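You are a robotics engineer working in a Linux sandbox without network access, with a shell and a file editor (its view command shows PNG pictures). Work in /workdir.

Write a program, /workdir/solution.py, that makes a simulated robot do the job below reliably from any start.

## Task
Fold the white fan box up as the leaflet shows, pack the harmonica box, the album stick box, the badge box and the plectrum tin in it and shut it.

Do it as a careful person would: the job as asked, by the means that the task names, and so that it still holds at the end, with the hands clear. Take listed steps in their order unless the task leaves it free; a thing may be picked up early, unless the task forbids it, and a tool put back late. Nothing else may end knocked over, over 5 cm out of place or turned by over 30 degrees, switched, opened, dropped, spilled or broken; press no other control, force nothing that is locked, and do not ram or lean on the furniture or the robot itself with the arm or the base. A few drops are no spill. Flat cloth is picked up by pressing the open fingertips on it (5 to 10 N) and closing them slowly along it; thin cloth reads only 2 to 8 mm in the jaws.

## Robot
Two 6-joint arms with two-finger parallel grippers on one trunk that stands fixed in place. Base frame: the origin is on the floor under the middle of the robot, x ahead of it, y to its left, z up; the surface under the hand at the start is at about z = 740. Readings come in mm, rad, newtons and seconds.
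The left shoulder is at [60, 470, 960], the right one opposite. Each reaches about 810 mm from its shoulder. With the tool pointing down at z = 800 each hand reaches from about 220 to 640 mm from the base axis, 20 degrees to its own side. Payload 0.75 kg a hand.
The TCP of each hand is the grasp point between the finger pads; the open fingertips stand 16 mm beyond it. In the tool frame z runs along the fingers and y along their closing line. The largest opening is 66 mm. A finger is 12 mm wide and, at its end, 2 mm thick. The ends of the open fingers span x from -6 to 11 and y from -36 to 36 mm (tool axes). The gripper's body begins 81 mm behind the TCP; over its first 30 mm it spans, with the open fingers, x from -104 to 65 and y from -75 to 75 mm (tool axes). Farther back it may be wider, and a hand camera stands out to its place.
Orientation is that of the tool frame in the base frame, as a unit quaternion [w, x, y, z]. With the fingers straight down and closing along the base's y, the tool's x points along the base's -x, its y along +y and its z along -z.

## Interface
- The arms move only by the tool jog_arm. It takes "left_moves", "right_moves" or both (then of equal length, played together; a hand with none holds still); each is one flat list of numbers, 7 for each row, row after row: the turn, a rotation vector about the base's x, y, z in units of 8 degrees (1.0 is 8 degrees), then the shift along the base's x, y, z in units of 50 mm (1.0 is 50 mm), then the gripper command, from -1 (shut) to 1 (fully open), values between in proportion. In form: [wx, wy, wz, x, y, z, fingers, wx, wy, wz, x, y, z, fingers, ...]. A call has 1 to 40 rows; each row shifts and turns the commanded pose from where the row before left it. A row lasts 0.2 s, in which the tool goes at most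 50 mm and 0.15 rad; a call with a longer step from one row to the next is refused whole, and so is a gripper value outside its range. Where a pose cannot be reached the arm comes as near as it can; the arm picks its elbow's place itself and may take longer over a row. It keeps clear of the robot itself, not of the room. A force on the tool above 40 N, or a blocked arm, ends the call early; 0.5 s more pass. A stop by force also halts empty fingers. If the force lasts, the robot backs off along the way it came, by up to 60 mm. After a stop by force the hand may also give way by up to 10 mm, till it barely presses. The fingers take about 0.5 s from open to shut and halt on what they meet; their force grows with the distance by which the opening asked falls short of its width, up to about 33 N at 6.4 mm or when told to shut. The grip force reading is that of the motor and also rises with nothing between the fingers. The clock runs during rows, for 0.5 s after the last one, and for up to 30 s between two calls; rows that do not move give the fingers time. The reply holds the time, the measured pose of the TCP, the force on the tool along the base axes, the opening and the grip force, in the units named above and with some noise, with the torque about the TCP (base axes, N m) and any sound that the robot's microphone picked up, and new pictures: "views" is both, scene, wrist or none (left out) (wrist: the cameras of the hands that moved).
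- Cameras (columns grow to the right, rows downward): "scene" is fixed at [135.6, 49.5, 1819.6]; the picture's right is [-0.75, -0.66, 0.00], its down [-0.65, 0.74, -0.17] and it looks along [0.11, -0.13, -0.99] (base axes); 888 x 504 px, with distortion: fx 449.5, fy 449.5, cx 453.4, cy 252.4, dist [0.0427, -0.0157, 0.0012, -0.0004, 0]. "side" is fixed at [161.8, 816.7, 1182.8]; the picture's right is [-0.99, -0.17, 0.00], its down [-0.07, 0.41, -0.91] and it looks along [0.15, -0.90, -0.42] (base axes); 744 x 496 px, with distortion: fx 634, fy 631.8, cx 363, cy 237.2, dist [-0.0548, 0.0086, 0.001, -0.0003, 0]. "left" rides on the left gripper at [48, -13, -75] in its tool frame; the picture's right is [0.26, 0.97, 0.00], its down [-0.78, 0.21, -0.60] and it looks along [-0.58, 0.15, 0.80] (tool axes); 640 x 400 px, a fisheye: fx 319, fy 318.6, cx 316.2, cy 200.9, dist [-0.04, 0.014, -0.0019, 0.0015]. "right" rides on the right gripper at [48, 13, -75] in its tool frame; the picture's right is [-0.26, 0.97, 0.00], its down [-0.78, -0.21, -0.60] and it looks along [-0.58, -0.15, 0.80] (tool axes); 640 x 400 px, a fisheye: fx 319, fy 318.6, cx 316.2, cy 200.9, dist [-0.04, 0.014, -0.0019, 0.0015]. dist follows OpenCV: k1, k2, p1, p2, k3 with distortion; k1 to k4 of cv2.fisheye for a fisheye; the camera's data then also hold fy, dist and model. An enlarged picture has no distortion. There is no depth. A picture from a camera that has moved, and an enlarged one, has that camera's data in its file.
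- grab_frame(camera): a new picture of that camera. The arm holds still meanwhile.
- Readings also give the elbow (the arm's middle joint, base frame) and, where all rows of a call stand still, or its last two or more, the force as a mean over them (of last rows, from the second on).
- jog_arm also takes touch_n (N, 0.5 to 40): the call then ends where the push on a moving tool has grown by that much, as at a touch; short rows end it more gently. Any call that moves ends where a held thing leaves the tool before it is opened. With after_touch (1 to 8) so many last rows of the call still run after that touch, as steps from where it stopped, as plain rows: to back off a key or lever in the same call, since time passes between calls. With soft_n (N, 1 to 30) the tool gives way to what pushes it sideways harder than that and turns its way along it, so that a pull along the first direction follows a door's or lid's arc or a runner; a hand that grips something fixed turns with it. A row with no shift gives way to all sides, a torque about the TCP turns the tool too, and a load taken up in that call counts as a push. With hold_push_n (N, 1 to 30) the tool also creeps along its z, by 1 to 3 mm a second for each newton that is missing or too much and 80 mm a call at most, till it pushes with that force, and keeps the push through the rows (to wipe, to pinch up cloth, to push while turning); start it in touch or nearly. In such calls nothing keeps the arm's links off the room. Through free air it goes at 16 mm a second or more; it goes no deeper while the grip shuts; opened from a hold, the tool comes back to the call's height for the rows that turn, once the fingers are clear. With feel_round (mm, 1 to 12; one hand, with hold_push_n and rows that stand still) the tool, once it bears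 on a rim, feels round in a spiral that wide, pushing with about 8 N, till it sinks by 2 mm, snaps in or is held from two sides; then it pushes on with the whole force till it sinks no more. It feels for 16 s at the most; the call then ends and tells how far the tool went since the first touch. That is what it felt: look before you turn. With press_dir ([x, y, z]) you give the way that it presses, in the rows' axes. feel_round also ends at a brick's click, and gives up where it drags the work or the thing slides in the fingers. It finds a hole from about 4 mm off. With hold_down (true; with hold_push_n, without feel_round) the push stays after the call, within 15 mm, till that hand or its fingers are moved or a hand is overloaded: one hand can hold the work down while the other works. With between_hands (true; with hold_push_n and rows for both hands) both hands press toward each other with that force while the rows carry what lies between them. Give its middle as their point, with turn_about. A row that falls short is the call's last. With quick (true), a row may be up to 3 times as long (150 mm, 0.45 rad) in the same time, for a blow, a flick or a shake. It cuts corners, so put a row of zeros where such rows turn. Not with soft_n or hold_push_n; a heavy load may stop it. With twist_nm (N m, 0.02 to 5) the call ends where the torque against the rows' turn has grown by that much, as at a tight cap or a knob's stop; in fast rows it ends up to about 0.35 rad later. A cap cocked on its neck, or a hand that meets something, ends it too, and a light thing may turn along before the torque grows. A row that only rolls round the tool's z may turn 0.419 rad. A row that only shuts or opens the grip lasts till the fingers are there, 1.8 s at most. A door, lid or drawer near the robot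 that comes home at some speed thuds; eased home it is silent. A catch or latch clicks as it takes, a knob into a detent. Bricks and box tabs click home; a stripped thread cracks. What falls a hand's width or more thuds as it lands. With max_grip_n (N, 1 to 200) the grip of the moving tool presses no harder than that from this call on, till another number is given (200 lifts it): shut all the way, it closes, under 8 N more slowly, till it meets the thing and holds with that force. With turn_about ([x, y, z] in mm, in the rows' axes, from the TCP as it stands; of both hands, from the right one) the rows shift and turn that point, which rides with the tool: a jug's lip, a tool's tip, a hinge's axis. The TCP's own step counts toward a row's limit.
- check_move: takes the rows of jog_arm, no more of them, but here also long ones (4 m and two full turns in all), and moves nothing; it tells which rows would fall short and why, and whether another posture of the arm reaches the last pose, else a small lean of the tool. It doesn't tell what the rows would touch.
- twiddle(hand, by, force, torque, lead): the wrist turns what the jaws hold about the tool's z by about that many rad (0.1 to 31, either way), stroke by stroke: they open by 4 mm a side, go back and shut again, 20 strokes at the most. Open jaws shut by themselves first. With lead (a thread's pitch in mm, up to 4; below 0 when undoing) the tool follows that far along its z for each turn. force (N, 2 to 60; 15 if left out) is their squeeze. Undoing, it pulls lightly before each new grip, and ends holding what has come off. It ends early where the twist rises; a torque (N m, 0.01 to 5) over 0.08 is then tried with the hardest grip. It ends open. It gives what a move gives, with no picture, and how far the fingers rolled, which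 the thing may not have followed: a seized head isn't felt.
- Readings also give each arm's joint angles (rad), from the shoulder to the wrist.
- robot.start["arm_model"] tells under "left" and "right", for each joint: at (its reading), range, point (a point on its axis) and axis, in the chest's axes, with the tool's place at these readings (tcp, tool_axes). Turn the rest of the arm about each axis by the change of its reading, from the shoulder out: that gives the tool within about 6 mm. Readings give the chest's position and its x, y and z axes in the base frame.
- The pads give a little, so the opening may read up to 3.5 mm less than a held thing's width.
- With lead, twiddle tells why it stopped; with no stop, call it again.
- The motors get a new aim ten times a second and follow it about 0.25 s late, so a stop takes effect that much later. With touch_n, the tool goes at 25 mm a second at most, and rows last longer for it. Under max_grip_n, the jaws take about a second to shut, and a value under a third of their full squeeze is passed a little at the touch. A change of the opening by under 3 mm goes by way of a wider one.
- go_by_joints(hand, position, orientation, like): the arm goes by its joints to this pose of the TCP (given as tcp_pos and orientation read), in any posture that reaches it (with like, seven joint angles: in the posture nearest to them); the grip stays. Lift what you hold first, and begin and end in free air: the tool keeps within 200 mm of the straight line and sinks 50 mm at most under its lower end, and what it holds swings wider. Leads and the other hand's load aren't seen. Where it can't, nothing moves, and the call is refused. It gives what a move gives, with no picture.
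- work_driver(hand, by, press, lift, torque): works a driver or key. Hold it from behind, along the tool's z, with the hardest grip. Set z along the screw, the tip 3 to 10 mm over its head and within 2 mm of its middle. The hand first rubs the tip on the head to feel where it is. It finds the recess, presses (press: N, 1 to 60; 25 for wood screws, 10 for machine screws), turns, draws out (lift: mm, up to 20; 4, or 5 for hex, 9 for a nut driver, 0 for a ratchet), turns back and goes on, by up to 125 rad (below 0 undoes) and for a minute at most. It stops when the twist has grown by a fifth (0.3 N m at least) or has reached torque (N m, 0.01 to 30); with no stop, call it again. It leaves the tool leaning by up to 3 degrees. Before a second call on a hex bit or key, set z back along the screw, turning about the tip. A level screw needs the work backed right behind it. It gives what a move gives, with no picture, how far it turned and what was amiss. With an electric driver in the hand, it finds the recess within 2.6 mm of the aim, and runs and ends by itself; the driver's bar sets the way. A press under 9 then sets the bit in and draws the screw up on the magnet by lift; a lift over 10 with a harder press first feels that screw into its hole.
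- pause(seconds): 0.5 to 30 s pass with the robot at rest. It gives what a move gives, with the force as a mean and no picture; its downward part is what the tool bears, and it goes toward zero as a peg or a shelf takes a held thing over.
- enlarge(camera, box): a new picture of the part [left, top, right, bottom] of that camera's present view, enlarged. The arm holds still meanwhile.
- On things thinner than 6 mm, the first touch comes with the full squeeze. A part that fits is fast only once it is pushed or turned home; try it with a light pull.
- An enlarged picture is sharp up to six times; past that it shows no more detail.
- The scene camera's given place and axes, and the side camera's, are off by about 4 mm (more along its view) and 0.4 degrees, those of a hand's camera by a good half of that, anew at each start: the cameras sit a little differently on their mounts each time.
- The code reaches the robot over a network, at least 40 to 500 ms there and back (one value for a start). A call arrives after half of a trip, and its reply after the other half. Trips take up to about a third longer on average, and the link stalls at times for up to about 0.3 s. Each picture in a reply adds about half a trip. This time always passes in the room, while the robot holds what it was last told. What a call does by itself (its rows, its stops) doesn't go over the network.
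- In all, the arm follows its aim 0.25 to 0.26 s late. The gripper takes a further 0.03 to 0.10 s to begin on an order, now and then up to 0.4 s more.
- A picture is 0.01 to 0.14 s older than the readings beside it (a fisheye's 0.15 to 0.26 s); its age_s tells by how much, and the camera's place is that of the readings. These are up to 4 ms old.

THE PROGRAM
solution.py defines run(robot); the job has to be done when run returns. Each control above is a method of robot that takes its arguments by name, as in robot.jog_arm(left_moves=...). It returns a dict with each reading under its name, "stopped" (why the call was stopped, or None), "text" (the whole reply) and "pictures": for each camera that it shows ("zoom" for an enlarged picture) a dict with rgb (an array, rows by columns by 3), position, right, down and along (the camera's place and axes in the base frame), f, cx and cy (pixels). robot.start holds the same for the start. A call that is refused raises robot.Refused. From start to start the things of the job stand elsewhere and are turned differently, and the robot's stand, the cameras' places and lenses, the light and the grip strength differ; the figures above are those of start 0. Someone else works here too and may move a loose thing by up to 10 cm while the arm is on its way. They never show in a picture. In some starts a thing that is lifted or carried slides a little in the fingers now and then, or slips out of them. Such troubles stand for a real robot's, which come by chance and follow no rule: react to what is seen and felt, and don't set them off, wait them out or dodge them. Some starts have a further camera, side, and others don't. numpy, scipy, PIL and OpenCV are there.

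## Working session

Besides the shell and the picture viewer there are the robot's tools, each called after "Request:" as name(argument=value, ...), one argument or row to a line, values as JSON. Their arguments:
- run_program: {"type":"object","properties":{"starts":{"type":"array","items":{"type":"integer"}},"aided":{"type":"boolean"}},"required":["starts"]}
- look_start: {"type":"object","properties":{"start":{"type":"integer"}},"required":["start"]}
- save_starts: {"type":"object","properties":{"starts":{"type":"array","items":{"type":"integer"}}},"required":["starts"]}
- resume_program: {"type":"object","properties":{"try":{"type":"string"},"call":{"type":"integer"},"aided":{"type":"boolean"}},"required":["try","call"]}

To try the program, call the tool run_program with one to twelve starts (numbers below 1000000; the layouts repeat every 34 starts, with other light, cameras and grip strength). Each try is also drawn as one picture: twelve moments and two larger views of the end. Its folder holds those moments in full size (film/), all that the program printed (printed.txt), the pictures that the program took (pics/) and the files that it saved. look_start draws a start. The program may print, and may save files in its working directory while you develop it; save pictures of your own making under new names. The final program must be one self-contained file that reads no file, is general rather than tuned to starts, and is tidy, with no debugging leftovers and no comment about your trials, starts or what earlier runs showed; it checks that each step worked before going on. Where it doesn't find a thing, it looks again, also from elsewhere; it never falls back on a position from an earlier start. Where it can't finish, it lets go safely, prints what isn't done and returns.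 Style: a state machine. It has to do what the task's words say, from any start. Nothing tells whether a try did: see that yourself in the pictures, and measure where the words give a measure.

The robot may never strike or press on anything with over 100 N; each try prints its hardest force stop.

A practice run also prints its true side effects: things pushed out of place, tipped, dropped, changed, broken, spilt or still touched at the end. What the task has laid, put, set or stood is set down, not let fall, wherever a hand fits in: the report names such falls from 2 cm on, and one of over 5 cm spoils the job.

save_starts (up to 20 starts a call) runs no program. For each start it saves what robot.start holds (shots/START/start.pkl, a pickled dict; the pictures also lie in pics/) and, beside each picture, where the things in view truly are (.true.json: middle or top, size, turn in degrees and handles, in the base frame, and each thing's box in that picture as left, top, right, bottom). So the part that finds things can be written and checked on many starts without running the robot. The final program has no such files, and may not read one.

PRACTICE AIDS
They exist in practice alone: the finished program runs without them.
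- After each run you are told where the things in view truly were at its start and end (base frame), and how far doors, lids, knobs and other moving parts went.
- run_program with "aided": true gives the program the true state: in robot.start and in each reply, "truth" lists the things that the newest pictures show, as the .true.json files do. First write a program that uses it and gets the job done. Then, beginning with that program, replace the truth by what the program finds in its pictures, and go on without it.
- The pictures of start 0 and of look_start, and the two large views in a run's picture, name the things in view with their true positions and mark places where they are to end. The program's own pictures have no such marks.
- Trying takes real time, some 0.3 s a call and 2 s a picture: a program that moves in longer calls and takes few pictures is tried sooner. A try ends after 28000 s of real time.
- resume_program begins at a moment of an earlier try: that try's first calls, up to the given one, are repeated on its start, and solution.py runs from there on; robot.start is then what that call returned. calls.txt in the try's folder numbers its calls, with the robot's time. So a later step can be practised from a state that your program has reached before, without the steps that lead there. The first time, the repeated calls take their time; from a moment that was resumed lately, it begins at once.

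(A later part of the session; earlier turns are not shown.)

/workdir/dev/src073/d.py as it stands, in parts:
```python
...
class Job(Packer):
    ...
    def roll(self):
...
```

```bash
cd /workdir
cat src/b.py
```

```text
# ---------------------------------------------------------------- pictures

def camera_pose(picture):
    axes = np.array([picture["right"], picture["down"], picture["along"]]).T
    return Pose(np.array(picture["position"], float), Rotation.from_matrix(axes).as_matrix())


def white_of(picture):
    """The colour that a camera gives to white things, from a picture with white card in it."""
    rgb = cv2.GaussianBlur(picture["rgb"], (0, 0), 1.5).reshape(-1, 3).astype(float)
    rgb = rgb[(rgb.max(1) < 248) & (rgb[:, 0] < 1.3 * rgb[:, 2]) & (rgb[:, 2] < 1.3 * rgb[:, 0])]
    white = np.median(rgb[rgb.min(1) >= np.percentile(rgb.min(1), 93)], 0)
    return white / white.mean()


def ramp(value, low, high):
    return np.clip((value - low) / (high - low), 0, 1)


def sample(image, uv):
    uv = np.asarray(uv, np.float32)
    flat = uv.reshape(len(uv), -1, 2)
    return cv2.remap(image, flat[..., 0], flat[..., 1], cv2.INTER_LINEAR).reshape(uv.shape[:-1])


class View:
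    """A picture, the pose of its camera and, for a hand camera, the arm's posture."""

    def __init__(self, picture, pose, white, hand=None, joints=None, seat=None):
        self.picture, self.pose, self.white = picture, pose, white
        self.hand, self.joints, self.seat = hand, joints, seat
        self.size = picture["rgb"].shape[1::-1]
        self.cache = {}

    def project(self, points, pose=None):
        x, y, z = np.moveaxis((pose or self.pose).inverse()(points), -1, 0)
        camera, d = self.picture, self.picture.get("dist")
        if camera.get("model") == "fisheye":
            r = np.maximum(np.hypot(x, y), 1e-9)
            a = np.arctan2(r, z)
            k = a * (1 + a**2 * (d[0] + a**2 * (d[1] + a**2 * (d[2] + a**2 * d[3])))) / r
            x, y = x * k, y * k
        else:
            x, y = x / np.maximum(z, 1), y / np.maximum(z, 1)
            if d is not None:
                r = np.minimum(x * x + y * y, 2)
                k = 1 + r * (d[0] + r * (d[1] + r * d[4]))
                x, y = (x * k + 2 * d[2] * x * y + d[3] * (r + 2 * x * x),
                        y * k + 2 * d[3] * x * y + d[2] * (r + 2 * y * y))
        return np.stack([x * camera["f"] + camera["cx"], y * camera.get("fy", camera["f"]) + camera["cy"]], -1)

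    def maps(self, colour):
        """How much each pixel has this colour, how much it is background, and the level that steps between them."""
        if colour not in self.cache:
            rgb = cv2.GaussianBlur(self.picture["rgb"].astype(np.float32), (0, 0), 0.7) / self.white
            r, g, b = np.moveaxis(np.log(rgb + 8), -1, 0)
            lit = ramp(rgb.max(2), 55, 85)
            if colour == "white":
                inside = ramp(r - b, 0.22, 0.12) * ramp(rgb.min(2), 85, 115)
                outside = ramp(r - b, 0.16, 0.26) * ramp(rgb[..., 0], 35, 55)
                level = rgb[..., 2] / 120
            else:
                inside = {"blue": lambda: ramp(b - r, 0.1, 0.5) * ramp(b - g, 0, 0.2),
                          "green": lambda: ramp(g - r, 0.05, 0.35) * ramp(g - b, 0.03, 0.15),
                          "yellow": lambda: ramp(g - b - (r - g), 0.35, 0.7) * ramp(r - g, -0.15, -0.05),
                          "red": lambda: ramp(r - g - 0.6 * (g - b), 0.15, 0.4)}[colour]()
                inside = inside * ramp(rgb.max(2), 22, 36)
                outside, level = (1 - inside) * lit, inside
            self.cache[colour] = [np.ascontiguousarray(m, np.float32) for m in (inside, outside, level)]
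        return self.cache[colour]

    def ground(self, colour, corner, shape, step, height):
        """The colour's map as seen from straight above: +1 on it, -1 on background, 0 where hidden."""
        grid = np.stack([*np.indices(shape) * step + np.reshape(corner, (2, 1, 1)), np.full(shape, height)], -1)
        inside, outside, _ = self.maps(colour)
        return sample(inside - outside, self.project(grid))

    def normals(self, points, along, outward):
        uv = self.project(points)
        tangent = self.project(points + along) - uv
        normal = tangent[:, ::-1] * [1, -1] / np.maximum(np.linalg.norm(tangent, axis=1), 1e-6)[:, None]
        across = ((self.project(points + outward) - uv) * normal).sum(1)
        return uv, normal * np.sign(across)[:, None]

    def steps(self, colour, uv, normal, offsets):
        """How clearly the colour ends at these pixel offsets across each edge."""
        inside, outside, level = self.maps(colour)
        at = uv[:, None] + offsets[..., None] * normal[:, None]
        n = normal[:, None]
        return (np.clip(sample(level, at - n) - sample(level, at + n), 0, None)
                * np.minimum(sample(inside, at - 2 * n), sample(inside, at - 3.5 * n))
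                * np.maximum(sample(outside, at + 2 * n), sample(outside, at + 3.5 * n)))

    def match(self, colour, edges, reach):
        """Look for the model's edges within reach (mm) of where they should be."""
        uv, normal = self.normals(*edges)
        scale = self.picture["f"] / np.linalg.norm(edges[0] - self.pose.p, axis=1)
        count = int(np.clip(reach * np.median(scale), 4, 60))
        span = np.linspace(-1, 1, 2 * count + 1)
        offsets = np.maximum(reach * scale, 2.5)[:, None] * span
        steps = self.steps(colour, uv, normal, offsets)
        best = np.clip((steps * (1 - 0.6 * span**2)).argmax(1), 1, 2 * count - 1)
        rows = np.arange(len(uv))
        a, b, c = (steps[rows, best + k] for k in (-1, 0, 1))
        shift = offsets[rows, best] + (offsets[:, 1] - offsets[:, 0]) * np.clip(
            (c - a) / np.maximum(2 * (2 * b - a - c), 1e-3), -1, 1)
        found = b > 0.12
        inside, outside, _ = self.maps(colour)
        seen = sample(inside + outside, uv[:, None] + np.array([-3, 3])[:, None] * normal[:, None]).min(1) > 0.5
        return Match(found, (uv + shift[:, None] * normal)[found], normal[found], scale[found], int((seen | found).sum()))


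@dataclass
class Match:
    found: np.ndarray
    uv: np.ndarray
    normal: np.ndarray
    scale: np.ndarray       # pixels a mm
    seen: int               # edge points that nothing hides

    def misfit(self, uv):
        """Distances from the model's edge points, in units of their uncertainty."""
        return ((uv - self.uv) * self.normal).sum(1) / np.hypot(0.6, 0.4 * self.scale)


def fit(views, colour, model, spread, reaches, camera=lambda view, x: view.pose):
    """Parameters, expected within spread of zero, that lay a model's edges on those in the views.

    model(x, eye) gives the edges that show from eye and a function that places their points for
    other parameters. Returns the parameters, the matches and the share of visible edges that agree.
    """
    x = np.zeros(len(spread))
    for reach in reaches:
        pairs = []
        for view in views:
            placed = View(view.picture, camera(view, x), view.white)
            placed.cache = view.cache
            edges, place = model(x, placed.pose.p)
            if len(edges[0]):
                pairs.append((view, placed.match(colour, edges, reach), place))

        def misfit(x):
            return np.concatenate([[]] + [match.misfit(view.project(place(x)[match.found], camera(view, x)))
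                                          for view, match, place in pairs])

        def residuals(x, soft=max(1.0, reach / 4)):
            e = misfit(x) / soft
            return np.concatenate([soft * np.sign(e) * np.sqrt(np.log1p(e * e)) / 2, x / spread])

        x = least_squares(residuals, x, x_scale=spread, max_nfev=8, method="trf").x
    agree = int((abs(misfit(x)) < 2.5).sum())
    return x, agree, agree / max(1, sum(match.seen for _, match, _ in pairs))


# ---------------------------------------------------------------- the card

CARD = 3.0      # thickness


def mirrored(half):
    return half + [(-x, y) for x, y in half[::-1]]


class Panel:
    """A piece of the blank: its outline when flat, and the crease on which it turns upward."""

    def __init__(self, parent, pivot, axis, outline):
        self.parent, self.pivot, self.axis = parent, vec(*pivot, CARD / 2), axis
        self.outline = np.array(outline, float)
        if cv2.contourArea(self.outline.astype(np.float32), True) < 0:
            self.outline = self.outline[::-1]
        ends = list(zip(self.outline, np.roll(self.outline, -1, 0)))
        self.inward = np.array([[*unit((a[1] - b[1], b[0] - a[0])), 0] for a, b in ends])
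        points = [(a + (b - a) * (i + 0.5) / n, k) for k, (a, b) in enumerate(ends)
                  for n in [int(norm(b - a) / 5)] for i in range(n)]
        self.points = np.array([[*p, CARD / 2] for p, _ in points]).reshape(-1, 3)
        self.outward = -self.inward[[k for _, k in points]]

    def holds(self, points):
        """Which points of the flat blank lie on this panel, whose outline is all but convex."""
        return (((points[:, None, :2] - self.outline) * self.inward[:, :2]).sum(2) > -0.3).all(1)


def blank_panels():
    """The panels by name; +1 in a name is the side away from the robot, -1 the near side."""
    panels = {"floor": Panel(None, (0, 0), X, mirrored([(89, -71), (89, 72)])),
              "front": Panel("floor", (0, -71), -X, mirrored([(90, -122), (90, -71)])),
              "top": Panel("front", (0, -122), -X, mirrored([(85.2, -129), (85.5, -122)])),
              "inner": Panel("top", (0, -129), -X, mirrored([(82.6, -178.2), (85.2, -129)])),
              "back": Panel("floor", (0, 72), X, mirrored([(88.7, 72), (88.7, 123)])),
              "lid": Panel("back", (0, 123), X, mirrored([(85, 123), (85, 256)])),
              "flap": Panel("lid", (0, 256), X, mirrored([(79, 256), (67.3, 297.7)]))}
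    for s in (1, -1):
        def side(*outline):
            return [(s * x, y) for x, y in outline]
        panels["tab", s] = Panel("inner", (0, -178.2), -X, side((33.5, -181.3), (63.8, -181.3), (67, -178.2), (31, -178.2)))
        panels["side", s] = Panel("floor", (s * 89, 0), -s * Y, side((89, -68.2), (139.4, -68.2), (139.4, 68.6), (89, 68.6)))
        panels["front ear", s] = Panel(("side", s), (0, -68.2), -X, side(
            (92.2, -68.2), (92.2, -128), (127.4, -128), (137.4, -108.4), (137.4, -68.2)))
        panels["back ear", s] = Panel(("side", s), (0, 68.6), X, side(
            (92.3, 68.6), (92.3, 126), (127.5, 126), (137.6, 105.4), (137.4, 68.6)))
        panels["wing", s] = Panel("lid", (s * 84.5, 0), -s * Y, side(
            (85, 128.6), (92.2, 130.3), (101, 135.7), (109.7, 145.2), (117.7, 157.3), (127, 175.3), (127, 232), (85, 248)))
    return panels


PANELS = blank_panels()


@dataclass
class Box:
    """Where the card is, and by how much each crease is folded."""
    pose: Pose
    angles: dict = field(default_factory=dict)

    def folded(self, angles):
        return Box(self.pose, {**self.angles, **angles})

    def frames(self):
        frames = {None: self.pose}
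        for name, panel in PANELS.items():
            frames[name] = frames[panel.parent]
            if self.angles.get(name):
                R = turn(panel.axis, self.angles[name])
                frames[name] = frames[name] @ Pose(panel.pivot - R @ panel.pivot, R)
        del frames[None]
        return frames

    def corners(self):
        return np.vstack([frame(np.insert(PANELS[name].outline, 2, CARD, 1)) for name, frame in self.frames().items()])

    def edges(self, eye, names=None):
        """The borders of the white faces that show from eye, and a function that places them on another Box."""
        frames, parts = self.frames(), []
        for name in names or PANELS:
            panel, sight = PANELS[name], frames[name].inverse()(eye)
            if abs(sight[2]) > 0.08 * norm(sight[:2] - panel.outline.mean(0)):
                parts.append((name, panel.points + Z * np.sign(sight[2]) * CARD / 2, panel.outward))
        if not parts:
            return (np.zeros((0, 3)),) * 3, None

        def place(box):
            frames = box.frames()
            return np.vstack([frames[name](points) for name, points, _ in parts])

        points = place(self)
        outward = np.vstack([out @ frames[name].R.T for name, _, out in parts])
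        along = np.vstack([np.cross(Z, out) @ frames[name].R.T for name, _, out in parts])
        keep = np.ones(len(points), bool)
        for name, frame in frames.items():
            origin, target = frame.inverse()(eye), frame.inverse()(points + 1.5 * outward)
            way = target - origin
            t = (CARD / 2 + np.sign(origin[2]) * CARD / 2 - origin[2]) / np.where(abs(way[:, 2]) > 1e-6, way[:, 2], 1e-6)
            behind = (t - 1) * np.linalg.norm(way, axis=1)
            keep &= ~(PANELS[name].holds(origin + t[:, None] * way) & (t > 0) & (behind < 6))
        return (points[keep], along[keep], outward[keep]), lambda box: place(box)[keep]


def with_margin(points, margin):
    return np.vstack([points + margin * way for way in (X, -X, Y, -Y)])


def on_board(pose, x):
    """A pose shifted by x[0], x[1] and turned by x[2] about the upright."""
    return pose.nudged(vec(x[0], x[1], 0, 0, 0, x[2]))


def search_box(view, box, within, turns):
    """The box, shifted and turned to where its silhouette best covers the white in a view from above."""
    step, best = 3.0, (-np.inf, None)
    for angle in turns:
        trial = Box(on_board(box.pose, (0, 0, angle)), box.angles)
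        shadows = []
        for name, frame in trial.frames().items():
            way = frame(np.insert(PANELS[name].outline, 2, CARD, 1)) - view.pose.p
            shadows.append((view.pose.p + way * (box.pose.p[2] + CARD - view.pose.p[2]) / way[:, 2:])[:, :2])
        low, high = np.vstack(shadows).min(0) - 24, np.vstack(shadows).max(0) + 24
        mask = np.zeros(((high - low) / step).astype(int), np.uint8)
        for shadow in shadows:
            cv2.fillPoly(mask, [np.round((shadow - low)[:, ::-1] / step * 16).astype(np.int32)], 1, shift=4)
        template = 2.5 * (mask - cv2.dilate(mask, np.ones((11, 11), np.uint8)).astype(np.float32)) + mask
        count = int(within / step)
        ground = view.ground("white", low - count * step, np.add(mask.shape, 2 * count), step, box.pose.p[2] + CARD)
        _, score, _, (j, i) = cv2.minMaxLoc(cv2.matchTemplate(ground, template, cv2.TM_CCORR))
        if score > best[0]:
            best = score, Box(Pose(trial.pose.p + step * vec(i - count, j - count, 0), trial.pose.R), box.angles)
    return best[1]


def fit_box(view, box, creases=(), panels=None, reaches=(12, 6, 3, 2)):
    """The box laid on its edges in a view, with the named creases free, and how well it agrees."""
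    def changed(x):
        return Box(on_board(box.pose, x), {**box.angles, **{
            name: box.angles.get(name, 0) + change for name, change in zip(creases, x[3:])}})

    def model(x, eye):
        edges, place = changed(x).edges(eye, panels)
        return edges, lambda x: place(changed(x))

    x, count, share = fit([view], "white", model, vec(15, 15, 4, *[12] * len(creases)), reaches)
    return changed(x), count, share


def white_share(view, box, angles):
    """How much white shows where the box would reach beyond its silhouette if it had these angles."""
    def silhouette(box):
        mask = np.zeros(view.size[::-1], np.uint8)
        for name, frame in box.frames().items():
            cv2.fillPoly(mask, [view.project(frame(np.insert(PANELS[name].outline, 2, CARD, 1))).astype(np.int32)], 1)
        return mask

    margin = int(8 * view.picture["f"] / norm(box.pose.p - view.pose.p)) + 1
    beyond = silhouette(box.folded(angles)) > cv2.dilate(silhouette(box), np.ones((margin, margin), np.uint8))
    white, background, _ = (m[beyond].sum() for m in view.maps("white"))
    return white / (white + background + 0.05 * beyond.sum() + 20)


def board_far_edge(view, blank):
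    """The X, in the frame of the blank where it first lay, at which the brown board gives way to the table."""
    xs, ys = np.arange(130.0, 215), np.r_[-330:-220:4, 270:450:4]
    uv = view.project(blank.pose(np.stack([*np.meshgrid(xs, ys, indexing="ij"), np.zeros((len(xs), len(ys)))], -1)))
    red = sample(view.picture["rgb"][..., 0].astype(np.float32), uv)
    return xs[4:-4][np.median(red[8:] - red[:-8], axis=1).argmax()]


def calibrate(rig, blank, above, views):
    """Fit the arms' joint offsets, the cameras' mounts and the blank's place to views of the flat blank."""
    def changed(x):
        return Box(blank.pose.nudged(vec(*x[:3], 0, 0, x[3])))

    def unpack(x, hand):
        first = 10 + 12 * HANDS.index(hand)
        arm = rig.arms[hand]
        return arm.offset + np.radians(x[first:first + 6]), arm.mount + x[first + 6:first + 12]

    def camera(view, x):
        if view.hand is None:
            return view.pose.nudged(x[4:10])
        offset, mount = unpack(x, view.hand)
        return rig.arms[view.hand].chain.forward(view.joints + offset) @ view.seat.nudged(mount)

    def model(x, eye):
        edges, place = changed(x).edges(eye)
        points = changed(x).pose.inverse()(edges[0])
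        return edges, lambda x: changed(x).pose(points)

    spread = vec(15, 15, 0.5, 2, 4, 4, 6, 0.4, 0.4, 0.4, *[2, 2, 2, 2, 2, 2, 2, 2, 2.5, 0.25, 0.25, 0.25] * 2)
    x, _, share = fit([above, *views], "white", model, spread, (30, 20, 12, 7, 4, 2.5), camera)
    rig.scene_fix = camera(above, x) @ camera_pose(above.picture).inverse()
    for hand, arm in rig.arms.items():
        arm.offset, arm.mount = unpack(x, hand)
    return changed(x), share


# ---------------------------------------------------------------- the things to pack

@dataclass(eq=False)
class Thing:
    name: str
    colour: str
    size: tuple             # along its x, y and z as it lies; the jaws close along its y
    round: bool = False

    def toppled(self):
        """The same thing rolled over onto its long side, or back."""
        return replace(self, size=(self.size[0], self.size[2], self.size[1]))

    def edges(self, pose, eye):
        """Its coloured outline as seen from eye, and the same points in its own frame."""
        half, sight = vec(*self.size) / 2 - 0.2, pose.inverse()(eye)
        if self.round:
            outward = np.array([[*cos_sin(a), 0] for a in range(0, 360, 8)])
            points, along = outward * half + Z * half, np.cross(Z, outward)
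        else:
            rows = []
            for k, (i, j) in enumerate(((1, 2), (2, 0), (0, 1))):
                for a, b in ((1, 1), (1, -1), (-1, 1), (-1, -1)):
                    first, second = a * sight[i] > half[i], b * sight[j] > half[j]
                    if first != second:
                        u, v, w = a * np.eye(3)[i], b * np.eye(3)[j], np.eye(3)[k]
                        rows += [((u + v) * half + t * w, w, v if first else u)
                                 for t in np.arange(2 - half[k], half[k] - 1, 3)]
            points, along, outward = np.swapaxes(rows, 0, 1)
        return (pose(points), along @ pose.R.T, outward @ pose.R.T), points

    def footprint(self, pose):
        x, y = self.size[0] / 2, self.size[1] / 2
        rim = ([(x * c, y * n) for c, n in map(cos_sin, range(0, 360, 30))] if self.round
               else [(a * x, b * y) for a in (-1, -0.5, 0, 0.5, 1) for b in (-1, 1)])
        return pose(np.insert(np.array(rim, float), 2, 0, 1))


def search_thing(view, thing, around, within):
    """A thing's rough pose on the level of around, from the patch of its colour that is nearest its size."""
    step, (length, width, height) = 1.5, thing.size
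    corner = around[:2] - within
    ground = view.ground(thing.colour, corner, (2 * np.asarray(within) / step).astype(int), step, around[2] + height)
    mask = cv2.morphologyEx((ground > 0.2).astype(np.uint8), cv2.MORPH_CLOSE, np.ones((7, 7), np.uint8))
    cv2.drawContours(mask, cv2.findContours(mask, cv2.RETR_EXTERNAL, cv2.CHAIN_APPROX_SIMPLE)[0], -1, 1, -1)
    mask = cv2.morphologyEx(mask, cv2.MORPH_OPEN, np.ones((3, 3), np.uint8))
    best = 0.75, None
    for contour in cv2.findContours(mask, cv2.RETR_EXTERNAL, cv2.CHAIN_APPROX_SIMPLE)[0]:
        a, b, c, _ = cv2.boxPoints(cv2.minAreaRect(contour))[:, ::-1] * step + corner
        short, long = sorted((b - a, c - b), key=norm)
        error = abs(np.log(norm(long) / (length + 2))) + abs(np.log(norm(short) / (width + 3)))
        if error < best[0]:
            best = error, Pose(vec(*(a + c) / 2, around[2] + height / 2), rot(Z * np.arctan2(long[1], long[0])))
    return best[1]


def fit_thing(views, thing, pose, spread=(10, 10, 3, 10, 10, 10), reaches=(9, 5, 3, 2)):
    """A thing's pose laid on its outline in the views, and how well it agrees."""
    def model(x, eye):
        edges, points = thing.edges(pose.nudged(x), eye)
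        return edges, lambda x: pose.nudged(x)(points)

    x, count, share = fit(views, thing.colour, model, vec(*spread), reaches)
    return pose.nudged(x), count, share


HARMONICA = Thing("harmonica box", "blue", (104, 32, 22))
ALBUM = Thing("album stick box", "yellow", (70, 30, 18))
BADGES = Thing("badge box", "green", (44, 44, 18))
TIN = Thing("plectrum tin", "red", (49, 49, 18), round=True)
THINGS = (HARMONICA, ALBUM, BADGES, TIN)
```

```bash
cd /workdir; cat src/c.py
```

```text
# ---------------------------------------------------------------- the bench

BOARD_TOP = 749.0
BOARD_DEPTH = 330.0
SITE = vec(408, -90, BOARD_TOP)     # where both hands reach all of the box
STAND_FRONT = 187.0                 # the grippers have to stay ahead of the robot's stand
REST = {"left": Pose(vec(80, 230, 960), tool(-85, 0)), "right": Pose(vec(80, -230, 960), tool(85, 0))}


@dataclass(eq=False)
class Hold:
    """Where on its middle line a hand presses the card on the board."""
    hand: str
    y: float
    R: np.ndarray
    opening: float = 50


FLOOR_BY_LEFT = Hold("left", 35, tool(-90, 40))
FLOOR_BY_LEFT_NARROW = Hold("left", 35, tool(-90, 42), 30)
FLOOR_BY_RIGHT = Hold("right", -30, tool(90, 35))
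LID_BY_RIGHT = Hold("right", 140, tool(90, 40))
LID_BY_LEFT = Hold("left", 170, tool(-90, 30))


class Bench:
    """What is known of the box and the board, and the moves that every step uses."""

    def __init__(self, robot):
        self.rig = Rig(robot)
        self.arms = self.rig.arms
        self.box = None
        self.view = None            # the latest look at the box
        self.locked = set()         # creases that no longer spring back
        self.resting = set()
        self.holder = None          # the hand that presses the card on the board

    def at(self, p, R, opening, by=None, force=ZERO, speed=None, firm=None, swing=False):
        """An aim in the box frame; with by, p is the inner face of the finger that pushes that way."""
        p, frame = np.asarray(p, float), self.box.pose
        if by is not None:
            p = p + R[:, 1] * np.sign(R[:, 1] @ by) * opening / 2
        return Aim(frame(p), frame.R @ R, opening, frame.R @ force, speed,
                   None if firm is None else frame.R @ firm, swing)

    def where(self, hand, by=None):
        """Where the fingertips, or the one that pushes along by, are in the box frame."""
        arm = self.arms[hand]
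        pose = self.box.pose.inverse() @ arm.pose
        return pose.p if by is None else pose.p - pose.R[:, 1] * np.sign(pose.R[:, 1] @ by) * arm.opening / 2

    def lag(self, hand, direction):
        """How far the hand is short of its aim along a direction of the box frame."""
        return -self.arms[hand].error @ self.box.pose.R @ direction

    def raised(self, hand, height):
        p = self.arms[hand].aim.p
        return Aim(vec(p[0], p[1], max(p[2], BOARD_TOP + height)), force=ZERO, speed=25)

    def approach(self, hand, aim, height=110):
        """The way over the top to an aim in free air."""
        self.resting.discard(hand)
        if self.holder == hand:
            self.holder = None
        above = vec(aim.p[0], aim.p[1], max(aim.p[2], BOARD_TOP + height))
        return [Aim(force=ZERO), self.raised(hand, height), Aim(above, aim.R, aim.opening, ZERO, 40, swing=True),
                replace(aim, speed=aim.speed or 25)]

    def retire(self, *hands, height=130):
        for hand in hands:
            if hand not in self.resting:
                if self.holder == hand:
                    self.holder = None
                self.rig.go(hand, Aim(force=ZERO), self.raised(hand, height))
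                self.rig.anchor(hand, REST[hand])
                self.resting.add(hand)

    def look(self, *expected):
        """Find the box anew from above, folded as known or in whichever of the expected ways fits best."""
        boxes = [self.box.folded(angles) for angles in expected or [{}]]
        corners = np.vstack([box.corners() for box in boxes])
        for margin in (45, 170):
            self.view, fits = self.rig.scene_view(with_margin(corners, margin)), []
            for box in boxes:
                creases = [name for name, angle in box.angles.items() if angle and name not in self.locked]
                moved = search_box(self.view, box, margin, range(-margin // 6, margin // 6 + 1, 3))
                fits += [fit_box(self.view, guess, creases) for guess in (box, moved)]
            found, count, share = max(fits, key=lambda f: f[1] * f[2])
            if count >= 50 and share >= 0.45:
                self.box = found
                return
        raise Fault("the box is not to be seen")

    def is_folded(self, crease, angle, short):
        """Whether a panel stands at about this angle: no card shows where it would be if it lay flat or fell short."""
        return all(white_share(self.view, self.box.folded({crease: angle}), {crease: less}) < 0.45 for less in {0, short})

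    def can_hold(self, hold, pose):
        return self.arms[hold.hand].reaches(pose @ Pose(vec(0, hold.y, -20), hold.R))

    def hold(self, hold):
        """Press the card on the board with both fingertips."""
        hand, R, opening = hold.hand, hold.R, hold.opening
        p = vec(0, hold.y, CARD + 5.5 * abs(R[2, 0]))
        self.rig.go(hand, *self.approach(hand, self.at(p + 9 * Z, R, opening), 125), settle=True)
        self.rig.go(hand, self.at(p, R, opening, speed=5), self.at(p, R, opening, force=-28 * Z))
        self.look()
        if abs(self.where(hand)[2] - p[2]) > 7 or norm(self.where(hand) - p) > 20:
            raise Fault(f"the {hand} hand did not come down on the card")
        self.holder = hand

    def is_off(self, stand, mm, degrees):
        off = stand.inverse() @ self.box.pose
        return norm(off.p) > mm or norm(rotvec(off.R)) > np.radians(degrees)

    def bring(self, goal, point=ZERO):
        """Slide the card under the holding hand until the box frame, and above all this point of it, lies as at goal."""
        arm, lag = self.arms[self.holder], 3.0
        press = max(arm.aim.force[2], -28) * Z
        for slack in (3, 3, 3, 4, 5, 6, 8):
            change = goal @ self.box.pose.inverse()
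            way, twist = (goal(point) - self.box.pose(point)) * [1, 1, 0], np.degrees(rotvec(change.R)[2])
            if abs(way[0]) < slack and abs(way[1]) < 2 * slack and abs(twist) < 0.7 * slack:
                return
            end = change @ arm.pose
            along = unit((end.p - arm.pose.p) * [1, 1, 0] + 1e-6 * X)
            end.p[2] = arm.aim.p[2]
            R = turn(Z, np.clip(twist / 2, -2, 2)) @ rot(Z * rotvec(end.R @ arm.aim.R.T)[2]) @ arm.aim.R
            self.rig.go(self.holder, Aim(force=5 * along + 0.43 * press), Aim(end.p + lag * along, R, speed=8), Aim(force=press))
            lag = np.clip(-arm.error @ along, 1, 8)
            self.box = Box(goal, self.box.angles)
            self.look()
        raise Fault("the card does not slide to where the hands reach it")

    def crowding(self, hand, aim):
        """How much farther from the robot an aim must be for the gripper to clear the stand."""
        arm = self.arms[hand]
        sent = arm.chain.forward(arm.chain.inverse(aim)[0] - arm.offset)
        return STAND_FRONT - sent([(x, y, -97) for x in (-20, 20) for y in (-75, 75)])[:, 0].min()


# ---------------------------------------------------------------- folding

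def poker(inward, R, lean=14, yaw=8):
    """Tool axes near R whose rear finger leans out and leads with its low corner, to catch an edge."""
    z = R[:, 2] / abs(R[2, 2])
    z = unit(z - inward * (z @ inward) + inward * np.tan(np.radians(lean)))
    back = (inward * (z @ inward) - z) * [1, 1, 0]
    y = turn(Z, yaw * np.sign(np.cross(back, inward)[2])) @ inward * np.sign(R[:, 1] @ inward)
    x = unit(np.cross(turn(np.cross(y, Z) * np.sign(y @ inward), lean) @ y, z))
    return np.array([x, np.cross(z, x), z]).T


class Folder(Bench):
    """The folds. Card springs back, so each crease is bent past where it should stay."""

    def touch_edge(self, hand, edge, inward, R):
        """Slide one fingertip along the board against a cut edge; returns where it is."""
        edge = edge + 5.5 * R[:, 0] * np.sign(R[2, 0])

        def at(depth, force=ZERO, z=0, **more):
            return self.at(edge + depth * inward + z * Z, R, OPEN, inward, force, **more)

        self.rig.go(hand, at(-7, z=5, speed=25), settle=True)
        self.rig.go(hand, at(-7, speed=5), at(-7, -8 * Z), at(-7, 4 * inward - 8 * Z),
                    at(1, 4 * inward - 8 * Z, speed=4), at(1, 10 * inward - 8 * Z, firm=inward))
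        return self.where(hand, inward)

    def arc(self, start, inward, R, length, angles, push, lift):
        """Carry an edge round its crease by pushing it toward the crease."""
        way = [self.at(start, R, OPEN, inward, push * inward - Z, firm=inward)]
        for a in angles:
            c, n = cos_sin(a)
            force = push * (inward * c - Z * n) + lift * (0.43 * a + 6.8) / 12 * (inward * n + Z * c)
            way.append(self.at(start + length * (inward * (1 - c) + Z * n), R, OPEN, inward, force, 8, inward))
        return way

    def lift_edge(self, hand, edge, inward, R, length, lift, top):
        """Get a fingertip under a panel that lies flat, and raise it. A first small lift leaves the gap."""
        edge = vec(*edge)
        way = self.approach(hand, self.at(edge - 7 * inward + 25 * Z, R, OPEN, inward))
        self.rig.move(**{hand: way, self.holder: [Aim(force=-32 * Z - 4 * self.box.pose.R @ inward)]})
        for attempt in range(3):
            if attempt:
                self.rig.go(hand, self.at(edge - 7 * inward + 40 * Z, R, OPEN, inward))
            start = self.touch_edge(hand, edge, inward, R)
            self.rig.go(hand, *self.arc(start, inward, R, length, [np.degrees(7 / length)], 10, lift),
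                        self.at(start + 4.5 * Z, R, OPEN, inward, 5 * inward, 3),
                        self.at(start + 4.5 * Z - 5 * inward, R, OPEN, inward, speed=3))
            start = self.touch_edge(hand, edge, inward, R)
            self.rig.go(hand, *self.arc(start, inward, R, length, np.arange(10, top + 1, 10), 9, lift))
            if self.lag(hand, inward) > -5:
                break
        return start

    def fold_side(self, s):
        inward = -s * X
        R = poker(inward, tool(90, 17))
        self.lift_edge("right", (s * 139.4, -42, 0), inward, R, 51, 2.3, 40)
        way = []
        for a in range(60, 136, 15):
            c, n = cos_sin(a)
            x, z = (51 * c, min(51 * n - 4, 38)) if a < 90 else (38 * c, 3 + 38 * n - c * (a - 90) / 20)
            way.append(self.at((s * (89 + x + 1.5 * n), -40, z), R, OPEN, inward, 4.6 * (inward * n + Z * c), 14))
        self.rig.go("right", *way, *[self.at((s * x, -40, z), R, OPEN, inward, speed=20)
                                     for x, z in ((55, 25), (80, 50), (85, 80))])

    def fold_ear(self, hand, s, end):
        """Sweep an ear round, at the front (end -1) or the back (end 1) of a side wall."""
        inward = -s * X

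        def at(a, z, speed):
            c, n = cos_sin(a)
            R = turn(np.cross(inward, Z), np.interp(a, [20, 130], [4, -8])) @ tool(-end * 90, 28)
            return self.at(vec(s * (94 - 42 * n), end * (68.5 + 42 * c), z) + 6 * R[:, 0], R, 36, inward, speed=speed)

        self.rig.go(hand, *self.approach(hand, at(-38, 25, 22), 85), settle=True)
        self.rig.go(hand, *[at(a, np.interp(a, [20, 135], [25, 17]), 14) for a in range(-15, 136, 15)],
                    *[at(a, 17, 16) for a in range(115, 20, -22)], at(20, 22, 16), at(20, 80, 16))

    def fold_front(self):
        """Bend the top crease of the front wall while that still lies low, then raise the wall."""
        x = self.lift_edge("right", (0, -178.2, 0), Y, poker(Y, tool(0, 10)), 56, 1.5, 30)[0]

        def at(y, z, push, lean, lift=0, speed=8):
            return self.at((x, y, z), poker(Y, tool(0, 10), lean), OPEN, Y, push * Y + lift * Z, speed)

        self.rig.go("right", at(-167, 44, 4, 11, 1), at(-158, 54, 5, 6), at(-142, 63, 4, 2, -1),
                    at(-120, 67, 4, 0, -1), at(-98, 62, 4, 0, -1))
        self.rig.go("right", at(-120, 63, 0, 2, speed=14), at(-150, 52, 0, 10, speed=14), at(-175, 36, 0, 20, speed=14),
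                    at(-165, 20, 0, 24, speed=14), at(-145, 5, 0, 24, speed=14), at(-138, 1, 0, 24, -3),
                    at(-114, 1, 5, 24, -2, 5))
        self.rig.go("right", *[at(-71 - 42 * c - 1.5 * n, 1 + 42 * n, 2.5 * n, 24 - a / 9, 2.5 * c)
                               for a in (20, 45, 70, 88) for c, n in [cos_sin(a)]])
        self.rig.go("right", at(-100, 30, 0, 14), at(-135, 25, 0, 14), at(-165, 35, 0, 14, speed=30),
                    at(-185, 46, 0, 14, speed=30))

    def jaws(self, outer, inner, press=0, speed=None):
        """The right hand across the front wall, with its fingertips at these (Y, Z)."""
        span = np.subtract(inner, outer)
        R = rot(X * np.arctan2(span[1], span[0])) @ tool(0, 3)
        return self.at((6, *np.add(outer, inner) / 2), R, min(OPEN, norm(span)), force=-press * Z, speed=speed)

    def at_side(self, s, x, z, opening, press=0, speed=None):
        """The left hand astride a side wall, leaning so that shutting it sets the wall upright."""
        return self.at((s * x, 28, z), turn(Y, -15 * s) @ tool(-90, 35), opening, s * X, -press * Z, speed)

    def clamp_side(self, s):
        """Pin the floor with the inner fingertip, and bring the wall up with the outer one."""
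        self.rig.go("left", *self.approach("left", self.at_side(s, 76, 30, 62, speed=22), 85),
                    self.at_side(s, 82, 13, 56, speed=8), settle=True)
        self.rig.go("left", self.at_side(s, 84, 6, 56, speed=5),
                    *[self.at_side(s, 84, 6, opening, 12) for opening in np.linspace(56, 16, 9)], rest=2)

    def unclamp_side(self, s):
        self.rig.go("left", *[self.at_side(s, 84, 6, opening, 12) for opening in np.linspace(21, 50, 6)],
                    self.at_side(s, 84, 6, 54), self.at_side(s, 80, 16, 60, speed=8), self.at_side(s, 74, 85, 62, speed=25))

    def roll_front(self):
        """Roll the inner wall over the ears and down.

        The ears of side walls that lean out stand too high and get dragged inward. So the roll
        halts with the inner wall level, and the left hand sets each side wall upright to free its ear.
        """
        jaws = self.jaws
        self.rig.go("right", *self.approach("right", jaws((-190, 80), (-159, 110))), jaws((-181, 40), (-150, 70)), settle=True)
        self.rig.go("right", jaws((-121, 44), (-90, 74), speed=10), jaws((-95, 44), (-65, 74), speed=10),
                    jaws((-78, 36), (-44, 72), speed=8), jaws((-74, 33), (-32, 66), speed=8), jaws((-74, 33), (-28, 60), speed=5))
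        self.clamp_side(1)
        self.unclamp_side(1)
        self.clamp_side(-1)
        self.look({"front": 88, "top": 70, "inner": 8, **{(name, s): 88 for name in ("side", "front ear") for s in (1, -1)}})
        pin = [replace(self.arms["left"].aim)]
        self.rig.move(left=pin, right=[jaws(outer, inner, 3, 6) for outer, inner in (
            ((-74, 30), (-27, 53)), ((-74, 26), (-29, 38)), ((-74, 21), (-37, 25)))], rest=1)
        if self.lag("right", -Z) > 12:
            self.back_out("the inner wall does not go down past the ears")
        self.rig.go("right", jaws((-74, 15), (-43, 17), 3, 5), Aim(), Aim(), jaws((-74, 5), (-43, 5), 3, 5), rest=2)
        for _ in range(4):
            self.pinch_foot()
            if self.arms["right"].opening < 18:
                self.seat_tabs()
            if self.arms["right"].opening < 10.2:
                break
        if self.arms["right"].opening > 14:
            self.back_out("the inner wall does not close on the front wall")
        self.unclamp_side(-1)
        self.retire("left")
        self.free_front()

    def back_out(self, why):
        """Let the roll unwind while the left hand still pins the card, which could else stay wedged in the jaws."""
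        z = self.where("right")[2]
        self.rig.go("right", *[self.jaws(outer, inner, speed=8) for outer, inner in (
            ((-76, z), (-18, z)), ((-76, 33), (-14, 50)), ((-78, 36), (-28, 76)), ((-110, 55), (-70, 100)))])
        self.unclamp_side(-1)
        self.retire("left")
        raise Fault(why)

    def astride(self, z, opening, press=0):
        """The right hand on both faces of the front wall, which stays where it is as the jaws shut."""
        outer = np.interp(opening, [5, 32], [-70, -74])
        return self.jaws((outer, z), (outer + opening, z), press, 5)

    def pinch_foot(self):
        """The tabs scrape over the floor, so the inner wall is pushed home at its very foot."""
        wide = min(32, self.arms["right"].opening + 6)
        self.rig.go("right", Aim(force=ZERO, opening=wide), self.astride(5, wide, 3), Aim(), Aim(),
                    *[self.astride(5, opening, 1) for opening in np.linspace(wide, 3, 6)[1:]], rest=2)

    def seat_tabs(self):
        """Stroke the doubled wall downward with a light pinch, which draws the tabs into their slots."""
        def at(z, opening, press=0, speed=5):
            return self.jaws((-67.5 - opening / 2, z), (-67.5 + opening / 2, z), press, speed)

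        self.rig.go("right", at(7, 12), at(7, 12), at(30, 12), at(30, 7.5), at(30, 7.5), at(30, 7.5, 20), at(18, 7.5, 22), rest=2)

    def press_front(self):
        """Press on top of the front wall, so that its tabs snap into their slots."""
        R = tool(90, 0)
        self.rig.go("right", *self.approach("right", self.at((0, -67, 63), R, OPEN), 80), settle=True)
        self.rig.go("right", *[self.at((0, -67, 53), R, OPEN, force=-f * Z, speed=4) for f in (5, 12, 20, 30)], rest=3)
        height = self.where("right")[2]
        self.rig.go("right", self.at((0, -67, 53), R, OPEN), self.at((0, -67, 80), R, OPEN))
        return height

    def grip_front(self, z=20):
        R = turn(X, -1.5) @ tool(0, 6)
        self.rig.go("right", *self.approach("right", self.at((0, -67.5, z + 2), R, 40, speed=20), 80), settle=True)
        self.rig.go("right", *[self.at((0, -67.5, z), R, opening) for opening in (30, 20, 12, 6, 3)],
                    Aim(force=-6 * Z), rest=2)
        if not 5 < self.arms["right"].opening < 13:
            raise Fault("the right hand does not have the front wall")
        self.holder = "right"

    def free_front(self):
        self.rig.go("right", Aim(force=ZERO), *[Aim(opening=w) for w in (10, 20, 40, 60, 60)], self.raised("right", 90))
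        self.holder = None

    def tuck_back_ear(self, s):
        """Bend a back ear nearly flat against its side wall, so that it stays square."""
        R = turn(Y, -s * (14 if s > 0 else 3)) @ tool(-90, 32)

        def at(x, y, speed, push=0, z=16):
            return self.at((s * x, y, z), R, 44, s * X, push * s * X, speed)

        self.rig.go("left", *self.approach("left", at(58, 135, 22), 85), settle=True)
        self.rig.go("left", at(58, 70, 14), at(60, 46, 12), at(72, 35, 6), at(86, 32, 4, 4), rest=1)
        self.rig.go("left", at(72, 35, 4), at(60, 46, 6), at(56, 62, 6), at(56, 100, 14), at(56, 110, 33, z=85))

    def fold_wing(self, s):
        inward = -s * X
        self.lift_edge("left", (s * 127, 205, 0), inward, poker(inward, tool(-90, 17)), 42.5, 2.6, 40)
        way = []
        for a in range(60, 181, 15):
            c, n = cos_sin(a)
            R = poker(inward, tool(-90, np.interp(a, [60, 120], [17, 32])))
            x, z = ((42.5 * c, min(42.5 * n - 4, 30)) if a < 90
                    else (30 * c, 1.5 + 30 * n - c * (a - 90) / 20 + 5 * abs(R[2, 0])))
            way.append(self.at((s * (84.5 + x + 1.5 * n), 203, z), R, OPEN, inward, 5 * (inward * n + Z * c), 12))
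        self.rig.go("left", *way, self.at((s * 54, 203, z - 2), R, OPEN, inward, -16 * Z), rest=2)
        self.rig.go("left", *[self.at((s * x, 203, z), R, OPEN, inward, speed=speed) for x, z, speed in (
            (56, 20, 5), (66, 32, 6), (80, 36, 6), (98, 36, 8), (100, 80, 20))])

    def raise_by_wing(self):
        """Start the back wall's crease by lifting the lid at its near wing."""
        def at(a, opening, dz=0, speed=14):
            R = turn(X, a)
            return self.at(vec(-84.5, 72, 1.5 + dz) + R @ vec(0, 118 + a / 25, 16), R @ tool(-90, 40), opening, speed=speed)

        self.rig.go("left", *self.approach("left", at(0, 40, speed=20), 90), settle=True)
        self.rig.go("left", at(0, 20), at(0, 8), at(0, 0), rest=2)
        if self.arms["left"].opening < 0.8:
            raise Fault("the left hand does not have the wing")
        self.rig.go("left", *[at(a, 0) for a in (10, 20, 30, 40, 52, 40, 30, 18)], at(18, 10), at(18, 40), at(18, 40, 80, 25))

    def fold_back_and_flap(self):
        """Stand the back wall up from under the lid's end, then take the flap and fold it on the way down."""
        def under(y, z, lean=35, speed=16):
            return self.at((0, y, z), turn(X, -lean) @ tool(0, 0), OPEN, -Y, speed=speed)

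        def behind(a, lean=35):
            c, n = cos_sin(a)
            return under(72 + 199 * c + 2 * n, 199 * n - 2 * c, lean)

        def on_flap(a, flap, opening):
            (c, n), R = cos_sin(a), turn(X, flap - 90) @ tool(0, 0)
            return self.at(vec(0, 72 + 185 * c, 1.5 + 185 * n) - 14 * R[:, 2], R, opening, speed=16)

        self.rig.go("left", *self.approach("left", under(308, 25, speed=25), 130), settle=True)
        self.rig.go("left", under(306, 6, speed=8), under(272, 6, speed=10), *map(behind, (12, 24, 36, 48, 60, 70)),
                    behind(80, 37), behind(92, 40))
        self.rig.go("left", behind(80, 37), behind(68), behind(54, 34), on_flap(56, 57, 40), on_flap(56, 57, 20),
                    on_flap(56, 57, 0), rest=3)
        if self.arms["left"].opening < 0.8:
            self.rig.go("left", Aim(opening=OPEN))
            raise Fault("the left hand does not have the flap")
        self.rig.go("left", *[on_flap(a, np.interp(a, [8, 56], [110, 57]), 0) for a in (45, 35, 25, 16, 8)],
                    on_flap(10, 100, 0), on_flap(13, 92, 0), on_flap(14, 85, 20), on_flap(15, 80, OPEN),
                    self.at((0, 270, 150), tool(0, 0), OPEN))

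    def shut_lid(self):
        """The left hand brings the lid over; the right backs the tray and then steers the flap inside."""
        pusher = tool(90, 45)

        def left(y, z, lean=45, opening=0, speed=16, force=ZERO):
            return self.at((0, y, z), turn(X, -lean) @ tool(0, 0), opening, Y, force, speed)

        def behind(a, r):
            c, n = cos_sin(a)
            return left(72 + r * c + 3 * n, r * n - 3 * c)

        def on_lid(a, lean, opening=64, speed=8, press=0):
            c, n = cos_sin(a)
            return left(72 - 56 * c + 3 * n, 52.5 + 56 * n + 3 * c, lean, opening, speed, -press * (Z + 0.7 * Y))

        def at_back(y, lean, push=0):
            return self.at((0, y, 42), turn(X, -lean) @ tool(0, 0), 64, -Y, -push * Y, 6)

        def right(y, z, speed=8, force=ZERO):
            return self.at(vec(0, y, z) + 5.5 * pusher[:, 0], pusher, 50, force=force, speed=speed)

        def on_flap(a, push):
            (c, n), (fc, fn) = cos_sin(27), cos_sin(a)
            return right(74 - 133 * c + 27 * fc + 1.5 * fn, 52.5 + 133 * n + 27 * fn - 1.5 * fc, 10, push * vec(0, -fn, fc))

        self.rig.move(left=self.approach("left", left(305, 30, speed=25), 150),
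                      right=self.approach("right", right(-85, 48, 15), 100), settle=True)
        self.rig.move(left=[left(300, 8, speed=8), left(255, 8, speed=10), behind(14, 172)], right=[right(-73.5, 48, 4)])
        self.rig.go("left", *[behind(a, r) for a, r in ((30, 172), (45, 172), (60, 170), (70, 155), (80, 125), (88, 105))],
                    left(78, 100, 62, 0), left(78, 100, 62, 30), left(78, 100, 62, 64), at_back(100, 62), at_back(74, 62), rest=1)
        self.rig.go("left", *[at_back(74, lean, 3) for lean in (58, 54, 50, 46, 42, 39)], on_lid(27, 36, speed=4, press=3))
        self.rig.go("right", right(-85, 48, 4), right(-120, 60, 15), right(-125, 130, 20),
                    on_flap(170, 0), on_flap(195, 0), on_flap(220, 2), on_flap(240, 4), on_flap(260, 5))
        self.rig.move(left=[on_lid(20, 31, speed=3, press=3)], right=[right(-53, 74, force=6 * Y)])
        self.rig.move(left=[on_lid(12, 26, speed=3, press=3)], right=[right(-54, 68, force=6 * Y)])
        self.rig.go("right", right(-66, 70, 4), right(-90, 80))
        self.rig.go("left", on_lid(6, 22, opening=61, speed=3, press=3))
        self.rig.go("left", on_lid(6, 22, opening=61), left(22, 66, 20, OPEN, 4), left(24, 100, 20, OPEN, 10))

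    def press_lid(self):
        """Ease the lid down flush with the walls; returns how high the fingertips came to rest."""
        R = tool(90, 0)
        self.rig.go("right", *self.approach("right", self.at((0, -42, 88), R, OPEN), 120), rest=1, settle=True)
        self.rig.go("right", self.at((0, -42, 54), R, OPEN, force=-Z, speed=4), rest=2)
        height = self.where("right")[2]
        self.rig.go("right", self.at((0, -42, 80), R, OPEN, speed=5))
        return height
```

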